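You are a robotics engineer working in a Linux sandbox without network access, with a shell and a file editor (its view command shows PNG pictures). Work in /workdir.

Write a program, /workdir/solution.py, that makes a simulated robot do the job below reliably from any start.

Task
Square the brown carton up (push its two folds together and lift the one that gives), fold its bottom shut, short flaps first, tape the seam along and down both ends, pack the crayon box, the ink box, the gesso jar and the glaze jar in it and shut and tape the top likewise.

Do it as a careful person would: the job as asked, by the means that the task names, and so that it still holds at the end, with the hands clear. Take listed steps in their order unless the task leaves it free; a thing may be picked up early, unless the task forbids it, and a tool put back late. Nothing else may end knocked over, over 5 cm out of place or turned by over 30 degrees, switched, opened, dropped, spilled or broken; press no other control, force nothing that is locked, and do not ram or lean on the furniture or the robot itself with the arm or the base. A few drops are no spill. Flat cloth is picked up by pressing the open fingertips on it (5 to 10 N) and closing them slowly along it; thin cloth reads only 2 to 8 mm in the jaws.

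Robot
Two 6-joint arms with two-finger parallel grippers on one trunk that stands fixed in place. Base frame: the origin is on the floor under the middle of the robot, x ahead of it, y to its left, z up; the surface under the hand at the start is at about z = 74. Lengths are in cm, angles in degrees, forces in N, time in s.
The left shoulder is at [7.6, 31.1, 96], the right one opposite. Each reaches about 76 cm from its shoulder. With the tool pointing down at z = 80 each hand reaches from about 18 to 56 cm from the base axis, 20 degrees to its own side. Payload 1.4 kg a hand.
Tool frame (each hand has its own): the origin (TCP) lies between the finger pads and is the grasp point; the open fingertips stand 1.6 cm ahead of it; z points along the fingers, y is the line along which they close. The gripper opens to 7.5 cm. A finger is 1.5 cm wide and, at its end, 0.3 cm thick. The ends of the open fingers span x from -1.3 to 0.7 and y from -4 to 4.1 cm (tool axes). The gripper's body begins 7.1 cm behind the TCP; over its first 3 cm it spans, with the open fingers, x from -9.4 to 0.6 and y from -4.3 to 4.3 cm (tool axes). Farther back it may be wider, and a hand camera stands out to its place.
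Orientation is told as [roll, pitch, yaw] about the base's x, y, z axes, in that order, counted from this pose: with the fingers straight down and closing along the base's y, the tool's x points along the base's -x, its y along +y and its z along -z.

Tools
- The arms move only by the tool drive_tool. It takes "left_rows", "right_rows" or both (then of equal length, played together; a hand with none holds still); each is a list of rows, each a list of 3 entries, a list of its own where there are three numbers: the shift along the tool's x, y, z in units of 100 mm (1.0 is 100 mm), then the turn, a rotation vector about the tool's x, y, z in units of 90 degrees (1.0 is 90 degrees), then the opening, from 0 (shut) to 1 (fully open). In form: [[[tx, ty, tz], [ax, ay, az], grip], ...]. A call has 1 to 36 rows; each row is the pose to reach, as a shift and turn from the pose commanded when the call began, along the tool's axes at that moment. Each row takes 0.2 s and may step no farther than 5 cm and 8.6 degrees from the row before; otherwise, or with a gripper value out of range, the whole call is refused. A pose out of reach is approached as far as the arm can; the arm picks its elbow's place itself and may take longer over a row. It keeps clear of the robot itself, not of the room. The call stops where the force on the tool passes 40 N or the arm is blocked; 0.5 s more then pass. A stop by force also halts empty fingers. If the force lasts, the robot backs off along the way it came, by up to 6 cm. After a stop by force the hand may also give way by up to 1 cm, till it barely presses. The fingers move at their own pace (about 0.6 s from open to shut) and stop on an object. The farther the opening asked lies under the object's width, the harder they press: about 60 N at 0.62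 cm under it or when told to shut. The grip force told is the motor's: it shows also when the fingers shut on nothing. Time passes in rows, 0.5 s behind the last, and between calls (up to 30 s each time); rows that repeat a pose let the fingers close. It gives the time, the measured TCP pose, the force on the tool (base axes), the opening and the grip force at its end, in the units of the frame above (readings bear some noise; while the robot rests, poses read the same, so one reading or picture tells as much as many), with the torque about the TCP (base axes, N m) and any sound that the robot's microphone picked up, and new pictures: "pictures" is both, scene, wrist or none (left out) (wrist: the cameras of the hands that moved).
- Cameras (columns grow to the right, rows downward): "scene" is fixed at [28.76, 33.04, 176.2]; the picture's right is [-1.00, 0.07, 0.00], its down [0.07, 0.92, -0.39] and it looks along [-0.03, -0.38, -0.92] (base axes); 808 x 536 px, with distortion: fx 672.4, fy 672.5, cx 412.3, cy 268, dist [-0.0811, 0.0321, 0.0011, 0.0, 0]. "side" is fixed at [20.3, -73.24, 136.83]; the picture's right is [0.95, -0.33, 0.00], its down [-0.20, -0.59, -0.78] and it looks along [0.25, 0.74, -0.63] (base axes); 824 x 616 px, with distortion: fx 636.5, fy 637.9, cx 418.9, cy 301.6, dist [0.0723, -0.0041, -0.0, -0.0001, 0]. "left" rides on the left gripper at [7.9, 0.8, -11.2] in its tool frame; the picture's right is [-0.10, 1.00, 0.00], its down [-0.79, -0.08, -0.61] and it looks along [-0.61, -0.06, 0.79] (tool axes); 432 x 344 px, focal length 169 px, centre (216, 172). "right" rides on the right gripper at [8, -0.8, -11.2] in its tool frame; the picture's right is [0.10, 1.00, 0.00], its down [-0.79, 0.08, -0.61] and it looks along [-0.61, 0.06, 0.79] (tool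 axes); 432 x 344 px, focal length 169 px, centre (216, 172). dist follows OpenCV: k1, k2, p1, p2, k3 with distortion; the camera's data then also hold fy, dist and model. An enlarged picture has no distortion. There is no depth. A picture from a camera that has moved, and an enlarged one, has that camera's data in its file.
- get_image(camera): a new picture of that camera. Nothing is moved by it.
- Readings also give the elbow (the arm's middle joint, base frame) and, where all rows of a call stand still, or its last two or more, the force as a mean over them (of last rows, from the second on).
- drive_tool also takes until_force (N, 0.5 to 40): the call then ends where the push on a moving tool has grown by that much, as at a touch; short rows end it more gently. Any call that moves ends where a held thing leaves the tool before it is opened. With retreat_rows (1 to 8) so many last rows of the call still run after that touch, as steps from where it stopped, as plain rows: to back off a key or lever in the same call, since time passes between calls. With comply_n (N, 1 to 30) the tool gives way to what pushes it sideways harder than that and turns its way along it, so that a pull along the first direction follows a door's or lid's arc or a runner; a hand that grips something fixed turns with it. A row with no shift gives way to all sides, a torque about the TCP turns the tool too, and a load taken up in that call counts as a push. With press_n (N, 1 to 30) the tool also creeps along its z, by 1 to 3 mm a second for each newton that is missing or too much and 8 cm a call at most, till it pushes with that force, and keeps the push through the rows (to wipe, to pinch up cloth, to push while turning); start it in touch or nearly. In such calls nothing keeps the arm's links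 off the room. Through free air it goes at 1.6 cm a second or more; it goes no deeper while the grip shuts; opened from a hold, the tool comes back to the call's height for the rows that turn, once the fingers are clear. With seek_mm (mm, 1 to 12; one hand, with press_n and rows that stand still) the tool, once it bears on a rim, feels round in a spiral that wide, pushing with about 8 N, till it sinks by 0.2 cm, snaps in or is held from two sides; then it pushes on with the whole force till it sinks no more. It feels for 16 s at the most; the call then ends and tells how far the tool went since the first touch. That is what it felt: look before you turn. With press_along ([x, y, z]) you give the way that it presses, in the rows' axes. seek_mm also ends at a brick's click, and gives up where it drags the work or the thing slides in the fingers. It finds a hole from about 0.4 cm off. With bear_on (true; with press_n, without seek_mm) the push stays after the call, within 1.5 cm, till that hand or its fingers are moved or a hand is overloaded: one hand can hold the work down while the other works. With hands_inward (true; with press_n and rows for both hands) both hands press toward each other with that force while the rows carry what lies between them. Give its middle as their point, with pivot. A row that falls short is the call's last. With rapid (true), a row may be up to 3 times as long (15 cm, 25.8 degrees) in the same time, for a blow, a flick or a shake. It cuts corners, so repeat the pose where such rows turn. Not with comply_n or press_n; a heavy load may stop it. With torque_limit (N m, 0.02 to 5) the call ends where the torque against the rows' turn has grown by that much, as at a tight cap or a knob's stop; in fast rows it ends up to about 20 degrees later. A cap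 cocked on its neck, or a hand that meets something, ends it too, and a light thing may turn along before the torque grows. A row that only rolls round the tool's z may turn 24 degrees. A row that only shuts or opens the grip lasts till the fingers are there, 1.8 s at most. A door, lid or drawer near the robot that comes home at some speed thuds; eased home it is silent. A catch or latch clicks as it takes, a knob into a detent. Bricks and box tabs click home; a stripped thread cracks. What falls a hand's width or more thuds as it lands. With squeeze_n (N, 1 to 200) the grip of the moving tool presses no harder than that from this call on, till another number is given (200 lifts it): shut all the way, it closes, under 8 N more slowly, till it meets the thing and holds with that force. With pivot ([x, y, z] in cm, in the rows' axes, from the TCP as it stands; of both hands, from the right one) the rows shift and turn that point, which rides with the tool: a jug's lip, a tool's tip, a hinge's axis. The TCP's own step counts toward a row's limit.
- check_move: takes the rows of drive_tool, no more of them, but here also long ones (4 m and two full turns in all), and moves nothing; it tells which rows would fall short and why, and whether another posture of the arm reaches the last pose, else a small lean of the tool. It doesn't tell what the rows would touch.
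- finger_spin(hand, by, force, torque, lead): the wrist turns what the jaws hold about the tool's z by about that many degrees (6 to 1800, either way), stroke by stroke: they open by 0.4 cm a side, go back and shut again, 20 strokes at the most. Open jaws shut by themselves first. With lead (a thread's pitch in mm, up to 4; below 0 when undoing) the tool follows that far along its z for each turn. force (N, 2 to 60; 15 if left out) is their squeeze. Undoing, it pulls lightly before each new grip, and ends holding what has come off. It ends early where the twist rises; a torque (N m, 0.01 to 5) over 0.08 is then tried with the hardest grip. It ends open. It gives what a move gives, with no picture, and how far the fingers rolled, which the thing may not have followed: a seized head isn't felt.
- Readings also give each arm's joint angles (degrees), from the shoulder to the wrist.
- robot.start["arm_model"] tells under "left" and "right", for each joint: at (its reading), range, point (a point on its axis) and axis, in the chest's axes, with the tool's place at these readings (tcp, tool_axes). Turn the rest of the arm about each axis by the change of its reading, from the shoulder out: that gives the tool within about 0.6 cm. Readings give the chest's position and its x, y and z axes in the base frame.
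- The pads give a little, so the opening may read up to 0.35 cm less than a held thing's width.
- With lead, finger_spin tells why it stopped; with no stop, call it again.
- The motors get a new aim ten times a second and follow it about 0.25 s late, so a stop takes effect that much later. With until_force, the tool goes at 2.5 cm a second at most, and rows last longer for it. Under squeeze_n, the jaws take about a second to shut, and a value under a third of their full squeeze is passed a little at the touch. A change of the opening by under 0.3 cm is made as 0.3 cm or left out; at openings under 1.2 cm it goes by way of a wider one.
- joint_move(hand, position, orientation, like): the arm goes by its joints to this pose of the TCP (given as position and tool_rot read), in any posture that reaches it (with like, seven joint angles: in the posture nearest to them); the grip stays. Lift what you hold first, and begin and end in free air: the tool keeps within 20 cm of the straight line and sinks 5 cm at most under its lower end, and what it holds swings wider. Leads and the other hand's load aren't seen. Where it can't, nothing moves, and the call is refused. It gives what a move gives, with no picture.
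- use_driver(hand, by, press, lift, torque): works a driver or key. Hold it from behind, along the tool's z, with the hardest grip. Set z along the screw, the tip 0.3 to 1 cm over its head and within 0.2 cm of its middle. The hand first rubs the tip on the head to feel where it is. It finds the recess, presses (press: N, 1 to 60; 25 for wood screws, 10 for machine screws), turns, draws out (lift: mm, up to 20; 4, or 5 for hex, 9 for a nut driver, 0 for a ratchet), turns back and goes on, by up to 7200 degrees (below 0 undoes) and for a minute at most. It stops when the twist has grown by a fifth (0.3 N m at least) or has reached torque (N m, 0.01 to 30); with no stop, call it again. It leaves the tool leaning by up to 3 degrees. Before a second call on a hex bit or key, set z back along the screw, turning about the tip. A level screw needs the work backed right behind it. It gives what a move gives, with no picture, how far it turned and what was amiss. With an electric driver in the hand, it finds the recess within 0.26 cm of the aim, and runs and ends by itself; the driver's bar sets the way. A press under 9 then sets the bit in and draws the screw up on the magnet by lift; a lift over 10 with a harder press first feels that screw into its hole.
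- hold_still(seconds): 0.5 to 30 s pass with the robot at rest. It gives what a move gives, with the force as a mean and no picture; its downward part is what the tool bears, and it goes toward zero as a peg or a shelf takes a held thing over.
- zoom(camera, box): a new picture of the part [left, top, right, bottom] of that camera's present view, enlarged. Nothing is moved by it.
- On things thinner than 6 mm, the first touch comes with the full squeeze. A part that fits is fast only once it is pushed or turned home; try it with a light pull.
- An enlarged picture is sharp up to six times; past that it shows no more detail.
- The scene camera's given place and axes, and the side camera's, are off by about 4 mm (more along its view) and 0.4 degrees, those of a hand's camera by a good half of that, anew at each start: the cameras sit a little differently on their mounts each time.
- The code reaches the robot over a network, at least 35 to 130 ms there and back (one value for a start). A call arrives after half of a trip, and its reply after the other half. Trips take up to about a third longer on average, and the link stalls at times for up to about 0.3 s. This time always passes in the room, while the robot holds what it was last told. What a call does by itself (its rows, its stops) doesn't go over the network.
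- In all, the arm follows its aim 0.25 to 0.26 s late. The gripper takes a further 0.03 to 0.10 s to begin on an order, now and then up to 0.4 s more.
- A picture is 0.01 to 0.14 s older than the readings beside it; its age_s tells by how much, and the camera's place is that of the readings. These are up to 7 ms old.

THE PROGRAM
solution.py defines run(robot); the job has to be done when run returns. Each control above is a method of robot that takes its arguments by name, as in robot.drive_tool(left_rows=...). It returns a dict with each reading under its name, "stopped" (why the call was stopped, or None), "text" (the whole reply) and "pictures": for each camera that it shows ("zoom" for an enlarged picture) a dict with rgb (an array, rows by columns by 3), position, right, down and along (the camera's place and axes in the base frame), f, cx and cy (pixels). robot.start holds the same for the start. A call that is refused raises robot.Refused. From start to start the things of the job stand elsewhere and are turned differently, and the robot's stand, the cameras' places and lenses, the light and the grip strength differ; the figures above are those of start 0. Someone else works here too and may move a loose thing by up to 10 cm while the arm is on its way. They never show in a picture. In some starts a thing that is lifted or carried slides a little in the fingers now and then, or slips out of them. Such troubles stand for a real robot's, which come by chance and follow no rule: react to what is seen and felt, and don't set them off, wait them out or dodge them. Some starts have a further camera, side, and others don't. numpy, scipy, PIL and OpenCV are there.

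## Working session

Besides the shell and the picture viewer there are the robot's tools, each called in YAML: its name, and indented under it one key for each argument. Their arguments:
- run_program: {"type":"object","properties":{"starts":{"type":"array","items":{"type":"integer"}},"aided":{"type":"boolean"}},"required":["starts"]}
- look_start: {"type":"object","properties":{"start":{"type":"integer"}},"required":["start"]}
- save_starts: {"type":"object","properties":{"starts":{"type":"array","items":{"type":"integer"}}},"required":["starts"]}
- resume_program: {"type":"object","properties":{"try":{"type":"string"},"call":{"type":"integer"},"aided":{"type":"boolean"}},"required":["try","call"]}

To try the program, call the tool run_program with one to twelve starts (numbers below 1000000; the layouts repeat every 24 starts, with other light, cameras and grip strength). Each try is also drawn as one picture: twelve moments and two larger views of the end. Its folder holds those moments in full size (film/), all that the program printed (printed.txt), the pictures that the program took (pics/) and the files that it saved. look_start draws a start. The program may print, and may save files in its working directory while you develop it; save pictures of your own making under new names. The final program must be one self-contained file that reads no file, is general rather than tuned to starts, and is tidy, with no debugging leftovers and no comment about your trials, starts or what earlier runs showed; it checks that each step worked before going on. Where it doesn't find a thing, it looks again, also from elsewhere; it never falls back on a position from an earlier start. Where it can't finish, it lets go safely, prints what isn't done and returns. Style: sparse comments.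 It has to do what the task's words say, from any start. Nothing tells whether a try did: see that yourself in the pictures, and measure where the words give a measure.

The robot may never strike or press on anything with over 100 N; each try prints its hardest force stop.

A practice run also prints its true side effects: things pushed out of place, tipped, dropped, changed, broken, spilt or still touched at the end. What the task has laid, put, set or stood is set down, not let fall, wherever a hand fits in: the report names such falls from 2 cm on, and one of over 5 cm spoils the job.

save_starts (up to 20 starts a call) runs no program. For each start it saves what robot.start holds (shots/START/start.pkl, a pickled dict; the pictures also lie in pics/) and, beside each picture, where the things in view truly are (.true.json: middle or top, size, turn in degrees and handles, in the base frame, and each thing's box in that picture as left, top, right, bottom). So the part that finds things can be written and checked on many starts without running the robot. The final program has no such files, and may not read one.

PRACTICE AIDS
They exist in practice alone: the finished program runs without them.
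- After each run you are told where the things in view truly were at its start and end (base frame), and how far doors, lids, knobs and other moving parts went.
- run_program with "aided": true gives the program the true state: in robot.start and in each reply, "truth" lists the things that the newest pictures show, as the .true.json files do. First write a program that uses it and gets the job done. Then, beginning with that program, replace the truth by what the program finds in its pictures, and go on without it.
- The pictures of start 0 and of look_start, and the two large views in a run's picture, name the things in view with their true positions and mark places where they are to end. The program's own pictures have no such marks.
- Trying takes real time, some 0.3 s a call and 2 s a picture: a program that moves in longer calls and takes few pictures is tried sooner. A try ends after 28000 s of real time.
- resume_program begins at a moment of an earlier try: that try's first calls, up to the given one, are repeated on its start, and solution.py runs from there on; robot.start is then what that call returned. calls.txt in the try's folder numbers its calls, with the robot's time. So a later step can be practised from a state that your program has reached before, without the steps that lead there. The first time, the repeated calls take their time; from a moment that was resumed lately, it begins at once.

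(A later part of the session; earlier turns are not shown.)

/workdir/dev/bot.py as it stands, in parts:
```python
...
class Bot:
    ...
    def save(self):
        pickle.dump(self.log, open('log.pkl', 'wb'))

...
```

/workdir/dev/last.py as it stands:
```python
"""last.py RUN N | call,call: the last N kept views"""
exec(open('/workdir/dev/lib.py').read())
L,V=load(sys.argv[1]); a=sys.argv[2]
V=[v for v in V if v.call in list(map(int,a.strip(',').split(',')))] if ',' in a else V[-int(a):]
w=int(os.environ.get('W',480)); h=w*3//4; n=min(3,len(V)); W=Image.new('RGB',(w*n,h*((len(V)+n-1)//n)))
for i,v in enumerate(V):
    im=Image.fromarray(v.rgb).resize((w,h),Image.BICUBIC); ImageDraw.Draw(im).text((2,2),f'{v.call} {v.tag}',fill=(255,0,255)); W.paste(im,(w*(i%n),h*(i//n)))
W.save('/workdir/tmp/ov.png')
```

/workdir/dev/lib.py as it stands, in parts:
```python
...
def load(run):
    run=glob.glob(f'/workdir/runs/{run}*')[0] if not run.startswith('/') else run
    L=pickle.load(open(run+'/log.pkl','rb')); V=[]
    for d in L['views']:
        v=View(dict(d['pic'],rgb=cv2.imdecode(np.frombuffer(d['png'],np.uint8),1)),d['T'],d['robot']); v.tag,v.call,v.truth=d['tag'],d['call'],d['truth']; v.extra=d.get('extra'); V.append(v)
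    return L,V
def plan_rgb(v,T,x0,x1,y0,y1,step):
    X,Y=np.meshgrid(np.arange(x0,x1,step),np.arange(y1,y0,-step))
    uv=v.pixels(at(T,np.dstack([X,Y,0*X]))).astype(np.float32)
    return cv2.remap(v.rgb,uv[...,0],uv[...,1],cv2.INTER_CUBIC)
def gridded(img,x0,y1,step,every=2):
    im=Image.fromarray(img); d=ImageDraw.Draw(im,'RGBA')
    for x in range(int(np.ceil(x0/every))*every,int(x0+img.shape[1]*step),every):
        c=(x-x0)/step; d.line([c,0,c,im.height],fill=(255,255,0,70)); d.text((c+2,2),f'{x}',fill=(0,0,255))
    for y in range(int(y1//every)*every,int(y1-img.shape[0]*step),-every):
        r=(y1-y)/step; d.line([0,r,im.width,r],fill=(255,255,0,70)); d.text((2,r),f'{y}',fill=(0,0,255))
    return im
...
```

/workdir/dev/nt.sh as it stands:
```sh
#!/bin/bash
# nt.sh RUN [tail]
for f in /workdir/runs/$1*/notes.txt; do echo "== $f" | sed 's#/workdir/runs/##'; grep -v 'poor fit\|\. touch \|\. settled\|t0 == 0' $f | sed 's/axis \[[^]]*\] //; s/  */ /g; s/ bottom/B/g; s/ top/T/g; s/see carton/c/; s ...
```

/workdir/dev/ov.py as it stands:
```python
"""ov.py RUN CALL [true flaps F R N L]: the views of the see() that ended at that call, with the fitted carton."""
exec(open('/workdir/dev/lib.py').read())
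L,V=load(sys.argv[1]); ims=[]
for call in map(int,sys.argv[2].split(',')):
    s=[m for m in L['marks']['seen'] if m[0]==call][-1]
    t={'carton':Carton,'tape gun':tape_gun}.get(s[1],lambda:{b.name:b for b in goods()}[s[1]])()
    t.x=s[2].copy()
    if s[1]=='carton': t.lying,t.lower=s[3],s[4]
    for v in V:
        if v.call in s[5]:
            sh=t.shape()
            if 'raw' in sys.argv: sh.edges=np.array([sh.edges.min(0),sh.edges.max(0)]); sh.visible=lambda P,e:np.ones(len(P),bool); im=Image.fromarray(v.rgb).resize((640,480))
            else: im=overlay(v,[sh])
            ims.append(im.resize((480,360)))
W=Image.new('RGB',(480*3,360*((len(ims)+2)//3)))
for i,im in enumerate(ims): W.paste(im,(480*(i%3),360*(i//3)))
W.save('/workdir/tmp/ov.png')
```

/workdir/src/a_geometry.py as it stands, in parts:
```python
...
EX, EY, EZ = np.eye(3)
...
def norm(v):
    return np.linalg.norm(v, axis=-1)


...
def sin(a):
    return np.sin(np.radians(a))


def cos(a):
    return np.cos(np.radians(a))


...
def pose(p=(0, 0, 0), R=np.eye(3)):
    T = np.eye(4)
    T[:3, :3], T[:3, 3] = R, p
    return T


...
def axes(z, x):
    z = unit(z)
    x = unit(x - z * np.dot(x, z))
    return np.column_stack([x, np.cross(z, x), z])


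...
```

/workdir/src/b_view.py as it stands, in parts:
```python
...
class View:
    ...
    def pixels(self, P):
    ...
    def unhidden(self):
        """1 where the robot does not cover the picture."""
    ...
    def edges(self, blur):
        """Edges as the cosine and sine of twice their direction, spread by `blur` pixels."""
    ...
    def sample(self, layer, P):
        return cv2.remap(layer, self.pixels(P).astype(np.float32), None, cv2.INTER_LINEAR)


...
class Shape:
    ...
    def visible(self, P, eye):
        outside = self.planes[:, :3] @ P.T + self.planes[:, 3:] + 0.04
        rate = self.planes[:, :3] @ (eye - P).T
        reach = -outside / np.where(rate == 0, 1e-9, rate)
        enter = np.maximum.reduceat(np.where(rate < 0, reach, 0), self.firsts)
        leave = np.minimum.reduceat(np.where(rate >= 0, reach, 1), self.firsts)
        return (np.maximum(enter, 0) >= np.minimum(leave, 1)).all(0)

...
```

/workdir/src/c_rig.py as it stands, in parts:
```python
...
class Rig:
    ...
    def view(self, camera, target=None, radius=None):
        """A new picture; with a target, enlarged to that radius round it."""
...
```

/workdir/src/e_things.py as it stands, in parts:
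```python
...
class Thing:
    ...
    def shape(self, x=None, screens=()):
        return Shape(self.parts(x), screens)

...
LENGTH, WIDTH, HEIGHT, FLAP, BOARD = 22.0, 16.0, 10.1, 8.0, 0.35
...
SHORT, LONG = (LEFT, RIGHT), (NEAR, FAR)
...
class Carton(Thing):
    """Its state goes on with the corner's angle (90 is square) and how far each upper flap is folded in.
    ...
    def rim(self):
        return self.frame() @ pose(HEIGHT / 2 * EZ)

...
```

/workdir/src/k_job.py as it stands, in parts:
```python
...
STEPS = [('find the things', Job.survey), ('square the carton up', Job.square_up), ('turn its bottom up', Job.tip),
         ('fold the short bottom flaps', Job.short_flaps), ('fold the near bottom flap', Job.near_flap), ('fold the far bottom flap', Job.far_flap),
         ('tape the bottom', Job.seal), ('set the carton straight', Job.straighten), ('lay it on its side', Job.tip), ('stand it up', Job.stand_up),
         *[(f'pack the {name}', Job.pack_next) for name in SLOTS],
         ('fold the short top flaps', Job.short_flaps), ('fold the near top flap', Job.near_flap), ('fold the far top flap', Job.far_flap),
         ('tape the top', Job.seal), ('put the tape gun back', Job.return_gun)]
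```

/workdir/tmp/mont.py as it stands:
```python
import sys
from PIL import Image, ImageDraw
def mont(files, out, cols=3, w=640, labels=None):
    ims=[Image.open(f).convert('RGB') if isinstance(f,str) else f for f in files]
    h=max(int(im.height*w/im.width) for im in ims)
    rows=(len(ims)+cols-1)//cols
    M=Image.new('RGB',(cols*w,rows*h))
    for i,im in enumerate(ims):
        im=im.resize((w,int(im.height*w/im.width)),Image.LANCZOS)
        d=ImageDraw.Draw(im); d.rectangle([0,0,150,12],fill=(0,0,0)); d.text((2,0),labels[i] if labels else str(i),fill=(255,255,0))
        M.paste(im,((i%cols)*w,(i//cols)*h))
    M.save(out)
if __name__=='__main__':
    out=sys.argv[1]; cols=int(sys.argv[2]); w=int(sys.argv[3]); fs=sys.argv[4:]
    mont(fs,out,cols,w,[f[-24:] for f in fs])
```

```bash
cd /workdir; W=170 dev/nt.sh 055_start29 175 | tail -150
```

```text
== 055_start29/notes.txt
#50 t80 table 73.95 front 28.00 leaflet [ 58.45 -16.59 -1.8 73.95] (cart, [43.4, -21.0, -4.8]) (tape, [48.3, -48.6, -1.6]) (cray, [38.8, 12.2, 96.0]) (ink , [52.7, 7.8, 8
#50 t80 == 1 square the carton up
#55 t107 c [ 43.75 -21.1 -4.35 73.95 1.8 0 0 0 0 ] q 0.59 3 true [ 44.25 -20.9 74.65] corner 2.00 yaw -94.00 {}
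#62 t121  touching [-1.86 -0.3 0.42] [ -1.96 -37.76 1 ]
#63 t128  slack -0.36
#74 t163 c [ 39.55 -18.69 0.9 73.95 91.6 0 0 0 0 ] q 0.57 3 true [ 40.4 -18.6 82.4] corner 92.10 yaw -89.00 {}
#74 t163 == 2 turn itsB up
#79 t194 c [ 39.5 -18.79 0.75 73.95 92.4 0 0 0 0 ] q 0.55 3 true [ 40.4 -18.6 82.4] corner 92.10 yaw -89.00 {}
#79 t194  stances [ 41 -13 0.] ((62, -5), 40, 0) ((62, -5), 33, 0)
#89 t219 c [ 41.2 -13.25 0.6 73.95 83.2 0 0 0 0 ] q 0.44 3 true [ 41.8 -13 87.1] corner 96.80 yaw -90.00 {}
#89 t219 done True
#89 t219 == 3 fold the shortB flaps
#94 t231 c [ 41.2 -13.1 -0.15 73.95 83.4 0 0 0 0 ] q 0.49 3 true [ 41.8 -13 87.1] corner 96.80 yaw -90.00 {}
#94 t231  stances (30, 25, 1) (22, 17, -0.5)
#102 t258 c [ 41.4 -13 0.15 73.95 87.8 0 70 0 -26 ] q 0.42 3 true [ 42.05 -12.7 87.1 ] corner 92.10 yaw -90.00 {leftB: 72, rightB: 70}
#102 t258 done False
#102 t258 == 4 fold the nearB flap
#107 t274 c [ 41.25 -12.85 -2.4 73.95 86.8 0 70 0 70 ] q 0.36 3 true [ 42.05 -12.7 87.1 ] corner 92.10 yaw -90.00 {leftB: 72, rightB: 70}
#107 t274  None
#123 t314 c [ 41.7 -13.75 -2.4 73.95 92.2 -2 70 42 70 ] q 0.46 3 true [ 42.25 -13.65 87.1 ] corner 87.60 yaw -92.00 {leftB: 88, frontB: 41, rightB: 83}
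#123 t314 done True
#123 t314 == 5 fold the farB flap
#127 t326 c [ 41.6 -13.7 -2.4 73.95 92.6 0 70 42 70 ] q 0.42 3 true [ 42.25 -13.65 87.1 ] corner 87.60 yaw -92.00 {leftB: 88, frontB: 41, rightB: 83}
#127 t326  [ 40 -16 40.]
#140 t362 c [ 39.9 -16.25 39.7 73.95 90.4 42 70 34 70 ] q 0.41 3 true [ 40.6 -16.15 87.1 ] corner 89.40 yaw -50.00 {leftB: 86, frontB: 34, backB: 42, rightB: 87}
#140 t362 done True
#140 t362 == 6 tape theB
#144 t380 see tape gun [ 48.45 -48.65 -1.6 73.95] q 0.68 2 handle [ 35.78 -50.9 ] true [ 36.1 -50.7 76.9] -1.00 0
#155 t401 see tape gun [ 40.3 -42.97 41.6 73.95] q 0.64 2 handle [ 32.61 -53.28] true [ 33.2 -53.5 76.9] 42.00 0
#164 t423 c [ 39.9 -16.3 39.7 73.95 89.8 42 70 42 70 ] q 0.40 2 true [ 40.6 -16.15 87.1 ] corner 89.40 yaw -50.00 {leftB: 86, frontB: 34, backB: 42, rightB: 87}
#167 t423  gauge [ 0 0.1 -0.2 -0.3 0 1.2 0.4] [0.71 0.09 0.97] 3
#170 t435  hold [-0.08 5.3 0.03]
#172 t439  set [-13.33 -6.88]
#173 t443  rolled [-13.28 -0.76] rip, rip
#175 t448  set [-10.09 1.27]
#176 t452  rolled [-3.25 1.33] rip, rip
#179 t460  hold [6.65 8.82 0.06]
#181 t472  rolled [9.58 1.73] rip, rip, rip, riprip, rip, rip
#183 t479  set [12.68 -2.08]
#184 t482  rolled [12.71 -6.87] rip
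#189 t489  cut 8 snap
#204 t527 c [ 39.85 -16.5 39.85 73.95 90.4 94 90 94 90 ] q 0.36 3 true [ 40.4 -16.35 87.1 ] corner 89.80 yaw -50.00 {leftB: 90, frontB: 90, backB: 90, rightB: 90}
#204 t527 done True
#204 t527 == 7 set the carton straight
#209 t544 c [ 39.7 -16.7 39.25 73.95 89.2 90 90 90 90 ] q 0.35 3 true [ 40.4 -16.35 87.1 ] corner 89.80 yaw -50.00 {leftB: 90, frontB: 90, backB: 90, rightB: 90}
#209 t544  stances [ 41 -13 0.] ((30, 30), 33, 0) ((30, 30), 40, 0.4)
#219 t567 c [ 41.5 -13.1 0.9 73.95 90.4 90 90 90 90 ] q 0.44 3 true [ 42.15 -12.9 87.1 ] corner 89.80 yaw -89.00 {leftB: 89, frontB: 90, backB: 90, rightB: 89}
#219 t567 done True
#219 t567 == 8 lay it on its side
#224 t580 c [ 41.55 -13.15 0.75 73.95 90 90 90 90 90 ] q 0.43 3 true [ 42.15 -12.9 87.1 ] corner 89.80 yaw -89.00 {leftB: 89, frontB: 90, backB: 90, rightB: 89}
#224 t580  stances [ 40 -13 0.] ((62, -5), 40, 0) ((62, -5), 40, 0)
#234 t603 c [ 40.1 -13 1.2 73.95 90 90 90 90 90 ] q 0.60 3 true [ 40.85 -12.95 82.3 ] corner 89.80 yaw -89.00 {leftB: 89, frontB: 90, backB: 90, rightB: 89}
#234 t603 done True
#234 t603 == 9 stand it up
#239 t620 c [ 40.1 -13.2 0.9 73.95 90.8 90 90 90 90 ] q 0.58 3 true [ 40.85 -12.95 82.3 ] corner 89.80 yaw -89.00 {leftB: 89, frontB: 90, backB: 90, rightB: 89}
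#239 t620  stances [ 41 -20.5 10 ] ((62, -5), 40, 0) ((62, 5), 40, 0.4)
#249 t644 c [ 41.25 -20.6 10.6 73.95 88.6 0 0 0 0 ] q 0.45 3 true [ 41.95 -20.4 79.2 ] corner 89.80 yaw -80.00 {leftB: 89, frontB: 90, backB: 90, rightB: 89}
#249 t644 done True
#249 t644 == 10 pack the crayon box
#250 t644 see crayon box [38.75 12.15 96 73.95] q 0.89 1 true [39.3 12.2 75.2] -84.00 0
#254 t662 see crayon box [38.9 12.1 96.5 73.95] q 0.78 2 true [39.3 12.2 75.2] -84.00 0
#263 t676 c [ 41.35 -20.55 10.15 73.95 89.4 0 0 0 0 ] q 0.50 2 true [ 41.95 -20.4 79.2 ] corner 89.80 yaw -80.00 {leftB: 89, frontB: 90, backB: 90, rightB: 89}
#264 t681  down (17.3, 0, 1.5) [-0.08 -0.06 -0.1 ] 0.13 4.94
#265 t683  down (15.8, 0) [-0.09 -0.02 -0.02] 0.06 4.94
#266 t685  down (11.8, 0.2) [-0.08 -0.11 -0.05] 0.08 4.94
#267 t687  down (8, 0.4) [-0 -0.09 -0.03] 0.04 4.94
#268 t689  down (4.5, 1) [-0.04 -0.1 0.04] -0.00 4.94
#269 t691  down (2, 1) [-0.09 -0.16 -0.09] 0.14 4.94
#270 t692  down (0.2, 1) [-0.29 -0.11 -0.27] 0.38 4.94
#273 t699 done True
#273 t699 == 11 pack the ink box
#275 t699 see ink box [51.9 7.95 81 73.95] q 0.45 2 true [53.3 8 75.8] -96.00 0
#279 t710 see ink box [52.7 8.1 84 73.95] q 0.72 2 true [53.3 8 75.8] -96.00 0
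#295 t745 see ink box [ 39.05 3.3 -150.5 73.95] q 0.71 2 true [39.6 3.4 75.8] 30.00 0
#303 t758 c [ 41.25 -20.35 9.85 73.95 88.6 0 0 0 0 ] q 0.45 2 true [ 41.85 -20.3 79.2 ] corner 89.80 yaw -80.00 {leftB: 89, frontB: 90, backB: 90, rightB: 89}
#304 t763  down (17.3, 0, 1.5) [-0.05 -0.05 -0.01] 0.03 4.45
#305 t765  down (15.8, 0) [-0.05 -0.07 -0.15] 0.15 4.45
#306 t767  down (11.8, 0.2) [ 0.08 0.05 -0.04] 0.01 4.45
#307 t769  down (8, 0.4) [0.08 0.07 0.01] -0.04 4.45
#308 t771  down (4.5, 1) [ 0.04 0.12 -0 ] -0.00 4.45
#309 t773  down (2, 1) [-0.05 -0.11 -0.08] 0.09 4.45
#310 t775  down (0.2, 1) [-0.41 -1.38 -0.68] 0.62 4.45
#313 t782 done True
#313 t782 == 12 pack the gesso jar
#315 t782 see gesso jar [30.9 13.4 0 73.95] q 0.86 2 true [31.4 13.4 76 ] -171.00 0
#319 t787 see gesso jar [31.2 13.45 0 73.95] q 0.81 2 true [31.4 13.4 76 ] -171.00 0
#327 t802 c [ 41.35 -20.2 9.7 73.95 90.4 0 0 0 0 ] q 0.51 2 true [ 42 -20.15 79.2 ] corner 89.80 yaw -80.00 {leftB: 89, frontB: 90, backB: 90, rightB: 89}
#328 t807  down (17.3, 0, 1.5) [ 0.06 -0.14 0.04] -0.06 4.86
#329 t808  down (15.8, 0) [ 0.03 -0.05 0.03] -0.04 4.86
#330 t810  down (11.8, 0.2) [-0.01 0.04 0.03] -0.03 4.86
#331 t812  down (8, 0.4) [-0.04 0.09 -0.25] 0.26 4.86
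#332 t815  down (4.5, 1) [-0.07 0.14 -0.23] 0.25 4.86
#333 t816  down (2, 1) [-0.01 0.11 -0.04] 0.06 4.86
#334 t818  down (0.2, 1) [-0.06 0.1 -0.11] 0.13 4.86
#337 t825 done True
#337 t825 == 13 pack the glaze jar
#338 t825 see glaze jar [49.35 17.65 0 73.95] q 0.89 1 true [49.9 17.7 76 ] 16.00 0
#342 t832 see glaze jar [49.5 17.65 0 73.95] q 0.82 2 true [49.9 17.7 76 ] 16.00 0
#358 t864 see glaze jar [ 38.95 2.8 -40 73.95] q 0.80 2 true [39.4 3 76 ] -24.00 0
#365 t879 c [ 41.35 -20.2 9.7 73.95 90.8 0 0 0 0 ] q 0.56 1 true [ 42 -20.15 79.2 ] corner 89.80 yaw -80.00 {leftB: 89, frontB: 90, backB: 90, rightB: 89}
#366 t882  down (17.3, 0, 1.5) [-0.02 -0.06 -0.1 ] 0.10 4.85
#367 t884  down (15.8, 0) [ 0.07 -0 -0.04] -0.01 4.85
#368 t886  down (11.8, 0.2) [-0.09 -0.06 -0.04] 0.08 4.85
#369 t888  down (8, 0.4) [-0.05 0 -0.11] 0.12 4.85
#370 t890  down (4.5, 1) [-0.08 0.03 -0.09] 0.11 4.85
#371 t892  down (2, 1) [-0.14 -0.01 -0.12] 0.17 4.85
#372 t894  down (0.2, 1) [-0.75 0.01 -0.85] 1.11 4.85
#375 t901 done True
#375 t901 == 14 fold the shortT flaps
#380 t912 c [ 41.35 -20.25 9.7 73.95 90 0 0 0 0 ] q 0.51 3 true [ 42 -20.15 79.2 ] corner 89.80 yaw -80.00 {leftB: 89, frontB: 90, backB: 90, rightB: 89}
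#380 t912  stances (22, 17, -0.5) (22, 17, -0.5)
#388 t937 c [ 41.4 -20.25 9.7 73.95 89 0 70 0 -34 ] q 0.36 3 true [ 42 -20.15 79.2 ] corner 89.80 yaw -80.00 {leftB: 89, frontB: 90, backB: 90, rightB: 89, leftT: 68, rig
#388 t937 done False
#388 t937 == 15 fold the nearT flap
#393 t951 c [ 41.35 -20.3 9.1 73.95 90.4 0 70 0 70 ] q 0.42 3 true [ 42 -20.15 79.2 ] corner 89.80 yaw -80.00 {leftB: 89, frontB: 90, backB: 90, rightB: 89, leftT: 68, ri
#393 t951  None
#409 t990 c [ 42 -20.2 9.55 73.95 88.8 -2 70 42 70 ] q 0.44 3 true [ 42.7 -20.15 79.2 ] corner 89.80 yaw -80.00 {leftB: 89, frontB: 89, backB: 89, rightB: 89, leftT: 86, 
#409 t990 done True
#409 t990 == 16 fold the farT flap
#413 t1002 c [ 42 -20.2 8.65 73.95 88.4 0 70 42 70 ] q 0.41 3 true [ 42.7 -20.15 79.2 ] age 4 corner 89.80 yaw -80.00 {leftB: 89, frontB: 89, backB: 89, rightB: 89, leftT
#413 t1002  [ 40 -16 40.]
#426 t1036 c [ 39.85 -16.05 39.7 73.95 89.2 42 70 42 70 ] q 0.43 3 true [ 40.65 -15.95 79.3 ] corner 89.80 yaw -50.00 {leftB: 89, frontB: 89, backB: 89, rightB: 89, leftT
#426 t1036 done True
#426 t1036 == 17 tape theT
#430 t1056 see tape gun [ 41.55 -42.47 41.2 73.95] q 0.66 2 handle [ 33.79 -52.73] true [ 34.2 -52.8 76.9] 41.00 0
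#439 t1078 c [ 39.65 -15.7 40.15 73.95 92.8 42 70 42 70 ] q 0.43 2 true [ 40.65 -15.95 79.3 ] corner 89.80 yaw -50.00 {leftB: 89, frontB: 89, backB: 89, rightB: 89, leftT
#442 t1078  gauge [-0.05 0.15 -0.4 0.6 1.5 1.2 1.6 ] [0.69 0.19 0.94] 3
#445 t1090  hold [-0.08 5.6 -0.25]
#447 t1094  set [-13.81 -6.96]
#448 t1098  rolled [-13.78 -0.9 ] rip, snap, rip, rip
#450 t1104  set [-9.81 0.98]
#451 t1108  rolled [-3.13 1.04] rip, rip
#454 t1116  hold [ 6.86 9.07 -0.16]
#456 t1128  rolled [9.62 1.45] rip, rip, rip, rip, riprip, rip
#458 t1135  set [12.21 -1.96]
#459 t1138  rolled [12.17 -6.73] rip, snap, rip
#464 t1145  cut 8 snap
#479 t1183 c [ 39.8 -16.2 39.55 73.95 89.6 94 90 94 90 ] q 0.42 3 true [ 40.65 -16.05 79.2 ] corner 89.80 yaw -50.00 {leftB: 89, frontB: 90, backB: 90, rightB: 89, leftT:
#479 t1183 done True
#479 t1183 == 18 put the tape gun back
#483 t1200 see tape gun [ 41.95 -42.52 39.6 73.95] q 0.64 2 handle [ 33.9 -52.56] true [ 34.3 -52.7 76.9] 39.00 0
#492 t1213 see tape gun [ 48.3 -48.85 -2.2 73.95] q 0.70 2 handle [ 35.61 -50.96] true [ 35.9 -50.8 76.9] -2.00 0
#492 t1213 done True
```

View /workdir/runs/055_start29/film.png

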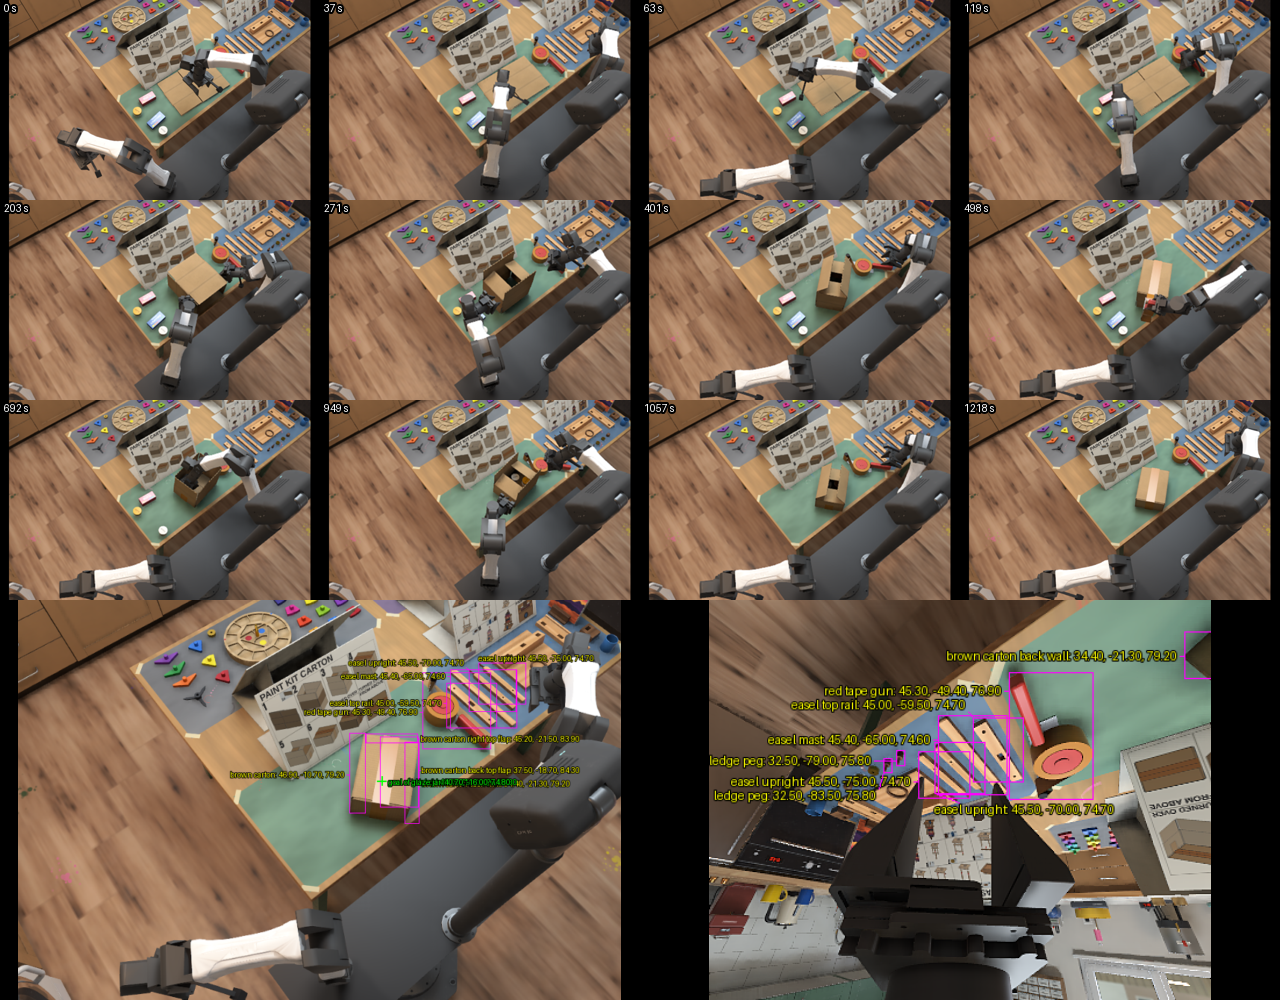

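```bash
cd /workdir && python3 - <<'EOF'
exec(open('/workdir/dev/lib.py').read())
L,V=load('055_start29')
for r in L['log']:
    if r['call'] in (173,448,459,464): print(r['call'],r.get('heard'),'|',[l for l in r['text'].split('\n') if 'heard' in l or 'sound' in l], r['right_contact_force'])
print([(v.call,v.tag) for v in V if 195<v.call<210 or v.call>470])
EOF
python3 dev/last.py 055_start29 202,203,204,477,478,479; ls runs/055_start29/film; cat runs/055_start29/printed.txt | tail -3; ls runs/055_start29
```

```text
173 rip, rip | ['heard: rip, rip'] [3.0, -3.3, -5.4]
448 rip, snap, rip, rip | ['heard: rip, snap, rip, rip'] [4.4, -3.3, -4.6]
459 rip, snap, rip | ['heard: rip, snap, rip'] [-4.3, 4.6, -1.8]
464 snap | ['heard: snap'] [0.1, 1.2, -3.8]
[(202, 'scene'), (203, 'left'), (204, 'right'), (207, 'scene'), (208, 'left'), (209, 'right'), (477, 'scene'), (478, 'left'), (479, 'right'), (482, 'scene'), (483, 'right'), (491, 'scene'), (492, 'right')]
00_0s.png
01_37s.png
02_63s.png
03_119s.png
04_203s.png
05_271s.png
06_401s.png
07_498s.png
08_692s.png
09_949s.png
10_1057s.png
11_1218s.png
ok 494 1217 1753
calls.txt
film
film.png
log.pkl
notes.txt
pics
printed.txt
solution.py
```

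View /workdir/tmp/ov.png

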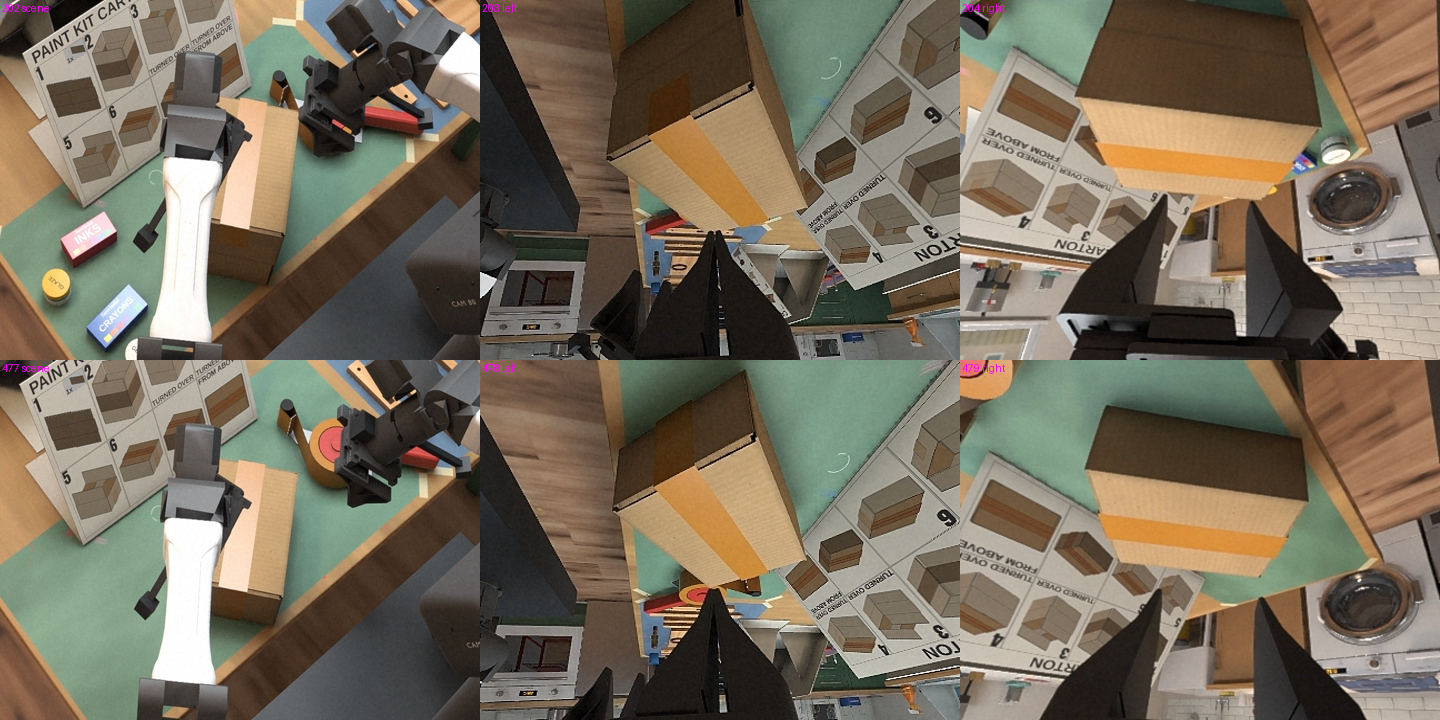

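```bash
cd /workdir && python3 - <<'EOF'
exec(open('/workdir/dev/lib.py').read())
L,V=load('055_start29'); V={v.call:v for v in V}
seen={m[0]:m for m in L['marks']['seen']}
ims=[]
def face(call,see,end):
    s=seen[see]; c=Carton(); c.x=s[2].copy(); c.lying,c.lower=s[3],s[4]
    T=c.rim()@pose([0,end*(LENGTH/2+BOARD),0],axes(end*EY,-end*EX))
    im=plan_rgb(V[call],T,-9,9,-12,2,0.04).astype(float)
    im=np.clip((im/np.percentile(im[100:300,100:350],90))**1.0*200,0,255).astype(np.uint8)
    return gridded(im,-9,2,0.04,2)
print([(c,v.tag) for c,v in V.items() if 205<c<250 or 425<c<445])
ims=[face(203,204,1),face(478,479,1),face(477,479,1),face(218,219,1),face(219,219,-1),face(249,249,-1)]
W=Image.new('RGB',(450*3,350*2))
for i,im in enumerate(ims): W.paste(im,(450*(i%3),350*(i//3)))
W.save('tmp/m.png')
EOF
```

```text
[(207, 'scene'), (208, 'left'), (209, 'right'), (217, 'scene'), (218, 'left'), (219, 'right'), (222, 'scene'), (223, 'left'), (224, 'right'), (232, 'scene'), (233, 'left'), (234, 'right'), (237, 'scene'), (238, 'left'), (239, 'right'), (247, 'scene'), (248, 'left'), (249, 'right'), (426, 'right'), (429, 'scene'), (430, 'right'), (438, 'scene'), (439, 'left'), (440, 'scene'), (441, 'left'), (442, 'right')]
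```

View /workdir/tmp/m.png

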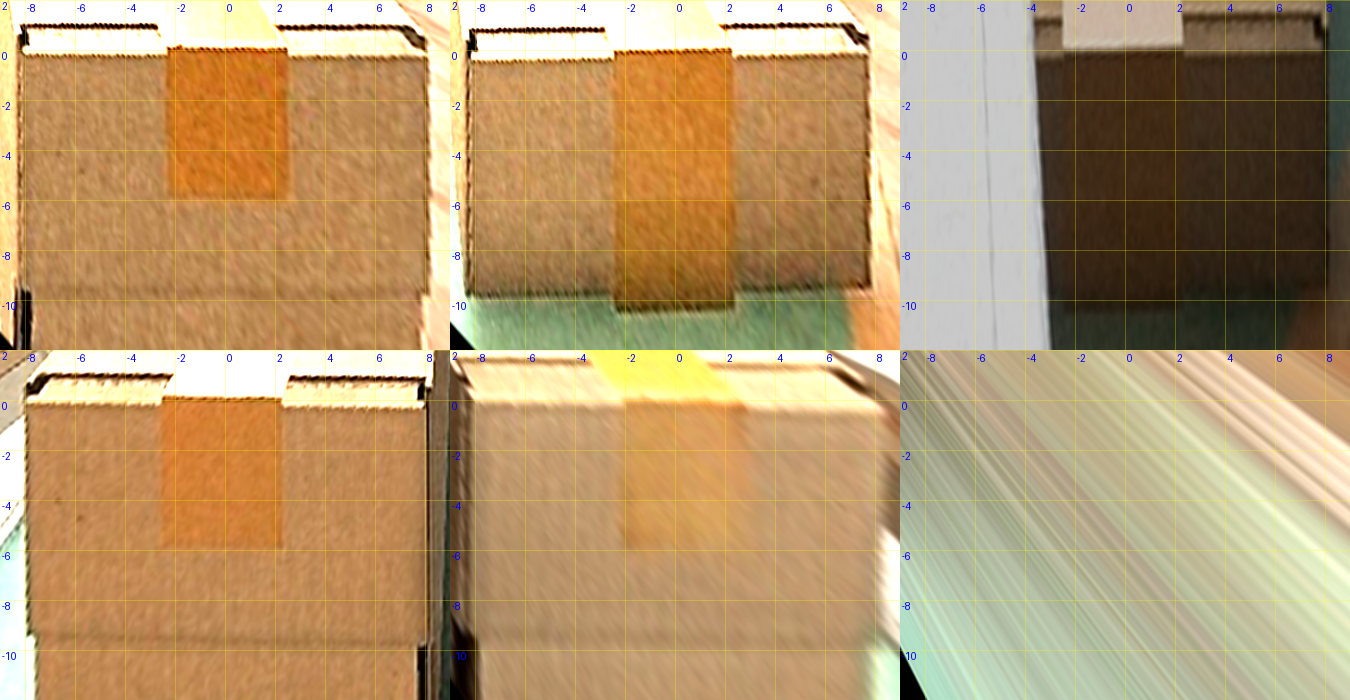

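```bash
cd /workdir && python3 - <<'EOF'
exec(open('/workdir/dev/lib.py').read())
L,V=load('055_start29'); V={v.call:v for v in V}
seen={m[0]:m for m in L['marks']['seen']}
def face(call,see,end):
    s=seen[see]; c=Carton(); c.x=s[2].copy(); c.lying,c.lower=s[3],s[4]
    T=c.rim()@pose([0,end*(LENGTH/2+BOARD),0],axes(end*EY,-end*EX))
    im=plan_rgb(V[call],T,-6,6,-10,0,0.05).astype(float).reshape(20,10,240,3).mean(1)
    return im[:,90:150].mean(1)/((im[:,10:55].mean(1)+im[:,185:230].mean(1))/2)
print(np.c_[-np.arange(20)*0.5-0.25,face(203,204,1),face(478,479,1)])
EOF
W=170 dev/nt.sh 055_start27 32; sed -n '/^27[0-6]/p' runs/055_start27/calls.txt | cut -c1-150
```

```text
[[-0.25  0.77  0.53  0.19  0.66  0.45  0.18]
 [-0.75  1.1   0.86  0.35  1.11  0.93  0.51]
 [-1.25  1.07  0.82  0.36  1.07  0.88  0.49]
 [-1.75  1.09  0.83  0.38  1.07  0.89  0.48]
 [-2.25  1.08  0.86  0.4   1.08  0.9   0.52]
 [-2.75  1.07  0.83  0.36  1.08  0.9   0.54]
 [-3.25  1.09  0.84  0.39  1.08  0.93  0.54]
 [-3.75  1.1   0.86  0.43  1.09  0.94  0.54]
 [-4.25  1.09  0.85  0.43  1.13  0.97  0.59]
 [-4.75  1.07  0.82  0.38  1.11  0.95  0.6 ]
 [-5.25  1.07  0.85  0.39  1.11  0.95  0.64]
 [-5.75  1.03  0.86  0.52  1.11  0.97  0.65]
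 [-6.25  1.04  0.99  0.9   1.05  0.91  0.52]
 [-6.75  0.99  1.    1.    1.06  0.92  0.5 ]
 [-7.25  1.    1.    1.02  1.08  0.93  0.52]
 [-7.75  1.01  1.    1.    1.07  0.92  0.54]
 [-8.25  1.01  1.01  1.    1.1   0.97  0.58]
 [-8.75  1.    1.    0.99  1.1   0.98  0.54]
 [-9.25  0.99  0.98  0.97  1.17  1.    0.56]
 [-9.75  1.01  1.    1.    1.19  0.83  0.46]]
== 055_start27/notes.txt
#225 t577  stances [ 41 -11.5 0 ] ((62, -5), 40, 0) ((62, -5), 40, 0)
#235 t600 c [ 41.3 -11.5 0.6 73.65 90 90 90 90 90 ] q 0.57 3 true [ 42.1 -11.4 82.3] corner 89.70 yaw -89.00 {frontB: 90, leftB: 89, backB: 90, rightB: 89}
#235 t600 done True
#235 t600 == 9 stand it up
#240 t616 c [ 41.2 -11.55 0.75 73.65 90.6 90 90 90 90 ] q 0.48 3 true [ 42.1 -11.4 82.3] corner 89.70 yaw -89.00 {frontB: 90, leftB: 89, backB: 90, rightB: 89}
#240 t616  stances [ 43 -17.5 15 ] ((62, -5), 40, 0) ((62, 5), 40, 0.4)
#250 t640 c [ 43.35 -17.5 15.15 73.65 89.2 0 0 0 0 ] q 0.47 3 true [ 44.15 -17.4 79.2 ] corner 89.70 yaw -75.00 {frontB: 90, leftB: 89, backB: 90, rightB: 89}
#250 t640 done True
#250 t640 == 10 pack the crayon box
#251 t640 see crayon box [ 47.85 17.45 -87.5 73.65] q 0.91 1 true [48.5 17.5 75.2] -87.00 0
#255 t653 see crayon box [ 47.9 17.5 -87.5 73.65] q 0.75 2 true [48.5 17.5 75.2] -87.00 0
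#270 t686 see crayon box [40.95 2.95 29.5 73.65] q 0.73 2 true [41.7 3 75.2] 30.00 0
#276 t698 STOP stopped in row 10 (right hand): the held thing left the tool; the commanded pose is now the measured one
#276 t698 THUD
#276 t698 self.achieve(lambda: self.pack(thing), lambda: thing not in self.loose)
 ~~~~~~~~~^^^^^^^
 File "solution.py", line 1617, in pack
 self.hover(carton, lambda: slot(ENTRY, 0, 1.5))
 ~~~~~~~~~~^^^^^^^^^^^^^^^^^^^^^^^^^^^^^^^^^^^^^
 File "solution.py", line 1019, in hover
 self.travel(side, T)
 ~~~~~~~~~~~^^^^^^^^^
 File "solution.py", line 966, in travel
 self.rig.travel(side, T, self.blocks())
 ~~~~~~~~~~~~~~~^^^^^^^^^^^^^^^^^^^^^^^^
 File "solution.py", line 586, in travel
 self.play([{side: T} for T in path + path[-1:]])
 ~~~~~~~~~^^^^^^^^^^^^^^^^^^^^^^^^^^^^^^^^^^^^^^^
 File "solution.py", line 508, in play
 raise Trouble(fa move was cut short: {self.now["stopped"] or "out of reach"})
<run_path>.Trouble: a move was cut short: stopped in row 10 (right hand): the held thing left the tool; the commanded pose is now the measured one

270 686.0 s zoom
271 688.3 s drive_tool
272 689.6 s drive_tool
273 691.4 s drive_tool
274 693.4 s drive_tool
275 695.0 s drive_tool
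276 698.1 s drive_tool
```

```bash
cd /workdir && python3 dev/ov.py 055_start29 102,388; grep -h -i 'thud\|left the tool' runs/05[0-4]*/notes.txt | head; ls runs | tail -22 | tr '\n' ' '
```

```text
043_start34 043_start35 044_start42 044_start48 044_start56 045_start56 046_start56 047_start24 047_start25 047_start26 047_start28 048_start28 049_start24 050_start27 050_start29 050_start32 051_start27 052_start27 053_start27 054_start27 055_start27 055_start29 
```

View /workdir/tmp/ov.png

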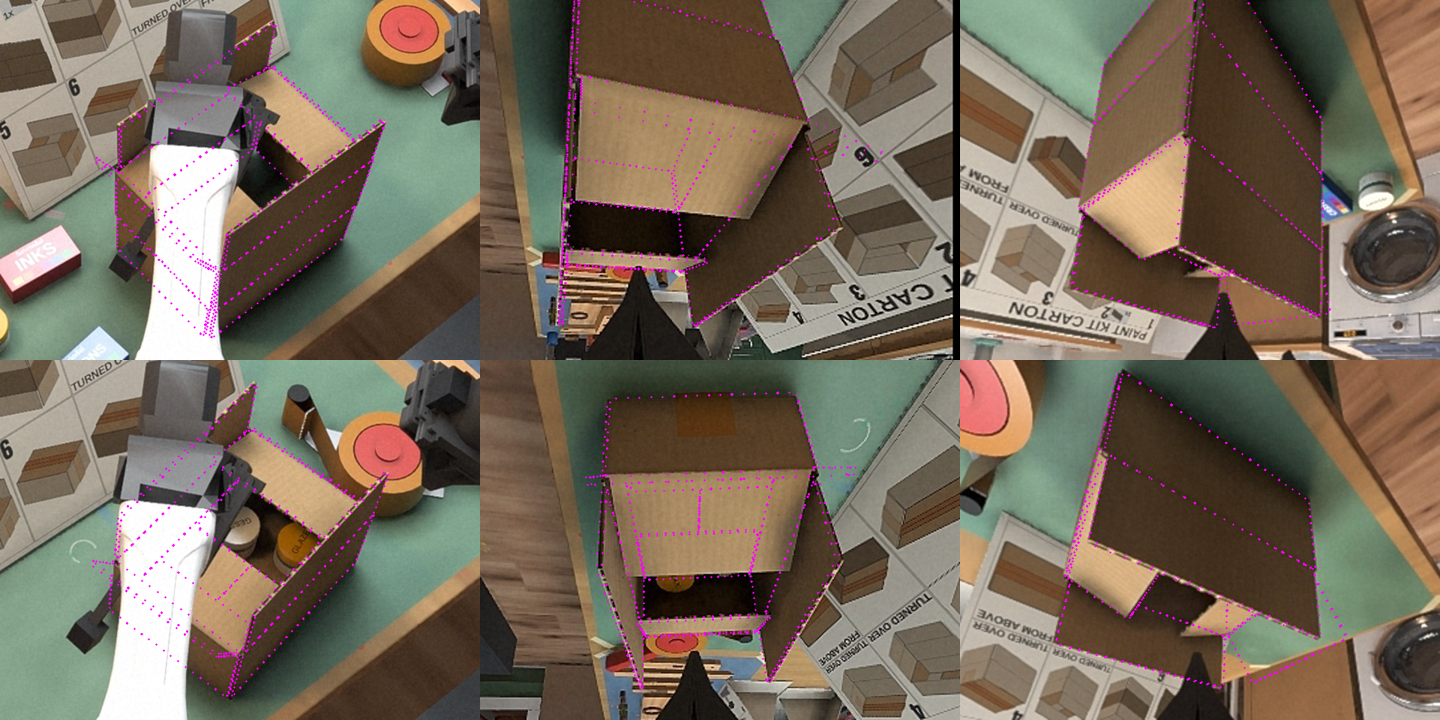

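```bash
cd /workdir && cat > tmp/s3.py <<'EOF'
exec(open('/workdir/dev/lib.py').read())
def explained(self, view, blur, miss):
    seen = self.visible(self.edges, view.eye)
    P, scale = self.edges[seen], view.scale(self.middle)
    uv = view.pixels(P)
    run = (view.pixels(P + 0.01 * self.along[seen]) - uv) / (0.01 * scale)
    angle = 2 * np.arctan2(run[:, 1], run[:, 0])
    found = view.sample(view.edges(blur * scale), P[None])[0]
    match = found[:, 0] * np.cos(angle) + found[:, 1] * np.sin(angle) - miss * view.sample(view.unhidden(), P[None])[0]
    crowd = np.maximum(1 - norm(uv[:, None] - uv) / scale, 0).sum(1)
    return (match / crowd).sum()
cases=[]
for run in sorted(glob.glob('/workdir/runs/04[7-9]*')+glob.glob('/workdir/runs/05*')):
    if not os.path.exists(run+'/log.pkl'): continue
    L,V=load(run); V={v.call:v for v in V}
    for s in L['marks'].get('seen',[]):
        if s[1]=='carton' and not s[3] and len(s[5])==3 and all(c in V for c in s[5]):
            T=V[s[5][-1]].truth; top=s[4][0]>45
            g=lambda n:T.get(n+(' top flap' if top else ' bottom flap'),{}).get('now',0)
            tr=[g('front'),g('right'),g('back'),g('left')] if top else [g('back'),g('right'),g('front'),g('left')]
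            cases.append((run[-11:],s,[V[c] for c in s[5]],tr))
print(len(cases))
A=np.arange(-6,98,4); t0=time.time()
for miss in (0.15,0.3):
  bad=0;n=0
  for run,s,views,tr in cases[::2]:
    c=Carton(); c.x=s[2].copy(); c.lying,c.lower=s[3],s[4]
    for f in (LONG if max(tr[0],tr[2])>10 else range(4)):
        c.x[5:]=tr; sc=[]
        for a in A:
            c.x[5+f]=a; sh=c.shape(); sc.append(sum(explained(sh,v,0.25,miss) for v in views))
        sc=np.array(sc); e=A[sc.argmax()]; n+=1
        far=sc[abs(A-tr[f])>16].max(); near=sc[abs(A-tr[f])<=10].max()
        if near-far<2: bad+=1; print(miss,run,s[0],'flap',f,np.round(tr).astype(int).tolist(),'est',e,'margin %.1f'%(near-far))
  print(miss,bad,n,time.time()-t0)
EOF
python3 tmp/s3.py
```

```text
81
0.15 051_start27 212 flap 2 [90, 90, 90, 90] est 78 margin -4.9
0.15 051_start27 212 flap 0 [90, 90, 90, 90] est 78 margin -1.9
0.15 054_start27 228 flap 2 [90, 90, 90, 90] est 90 margin 1.2
0.15 054_start27 273 flap 2 [90, 90, 90, 90] est 78 margin 0.6
0.15 055_start27 225 flap 2 [90, 90, 90, 90] est 58 margin -9.3
0.15 055_start27 225 flap 0 [90, 90, 90, 90] est 34 margin -9.9
0.15 055_start29 209 flap 0 [90, 90, 90, 90] est 46 margin -5.0
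0.15 055_start29 224 flap 0 [90, 90, 90, 90] est 62 margin -2.1
0.15 055_start29 479 flap 2 [90, 90, 90, 90] est 78 margin 1.4
0.15 9 122 132.89779138565063
0.3 051_start27 212 flap 2 [90, 90, 90, 90] est 78 margin -3.9
0.3 051_start27 212 flap 0 [90, 90, 90, 90] est 78 margin -1.2
0.3 055_start27 225 flap 2 [90, 90, 90, 90] est 58 margin -4.0
0.3 055_start27 225 flap 0 [90, 90, 90, 90] est 34 margin -5.0
0.3 4 122 257.8920352458954
```

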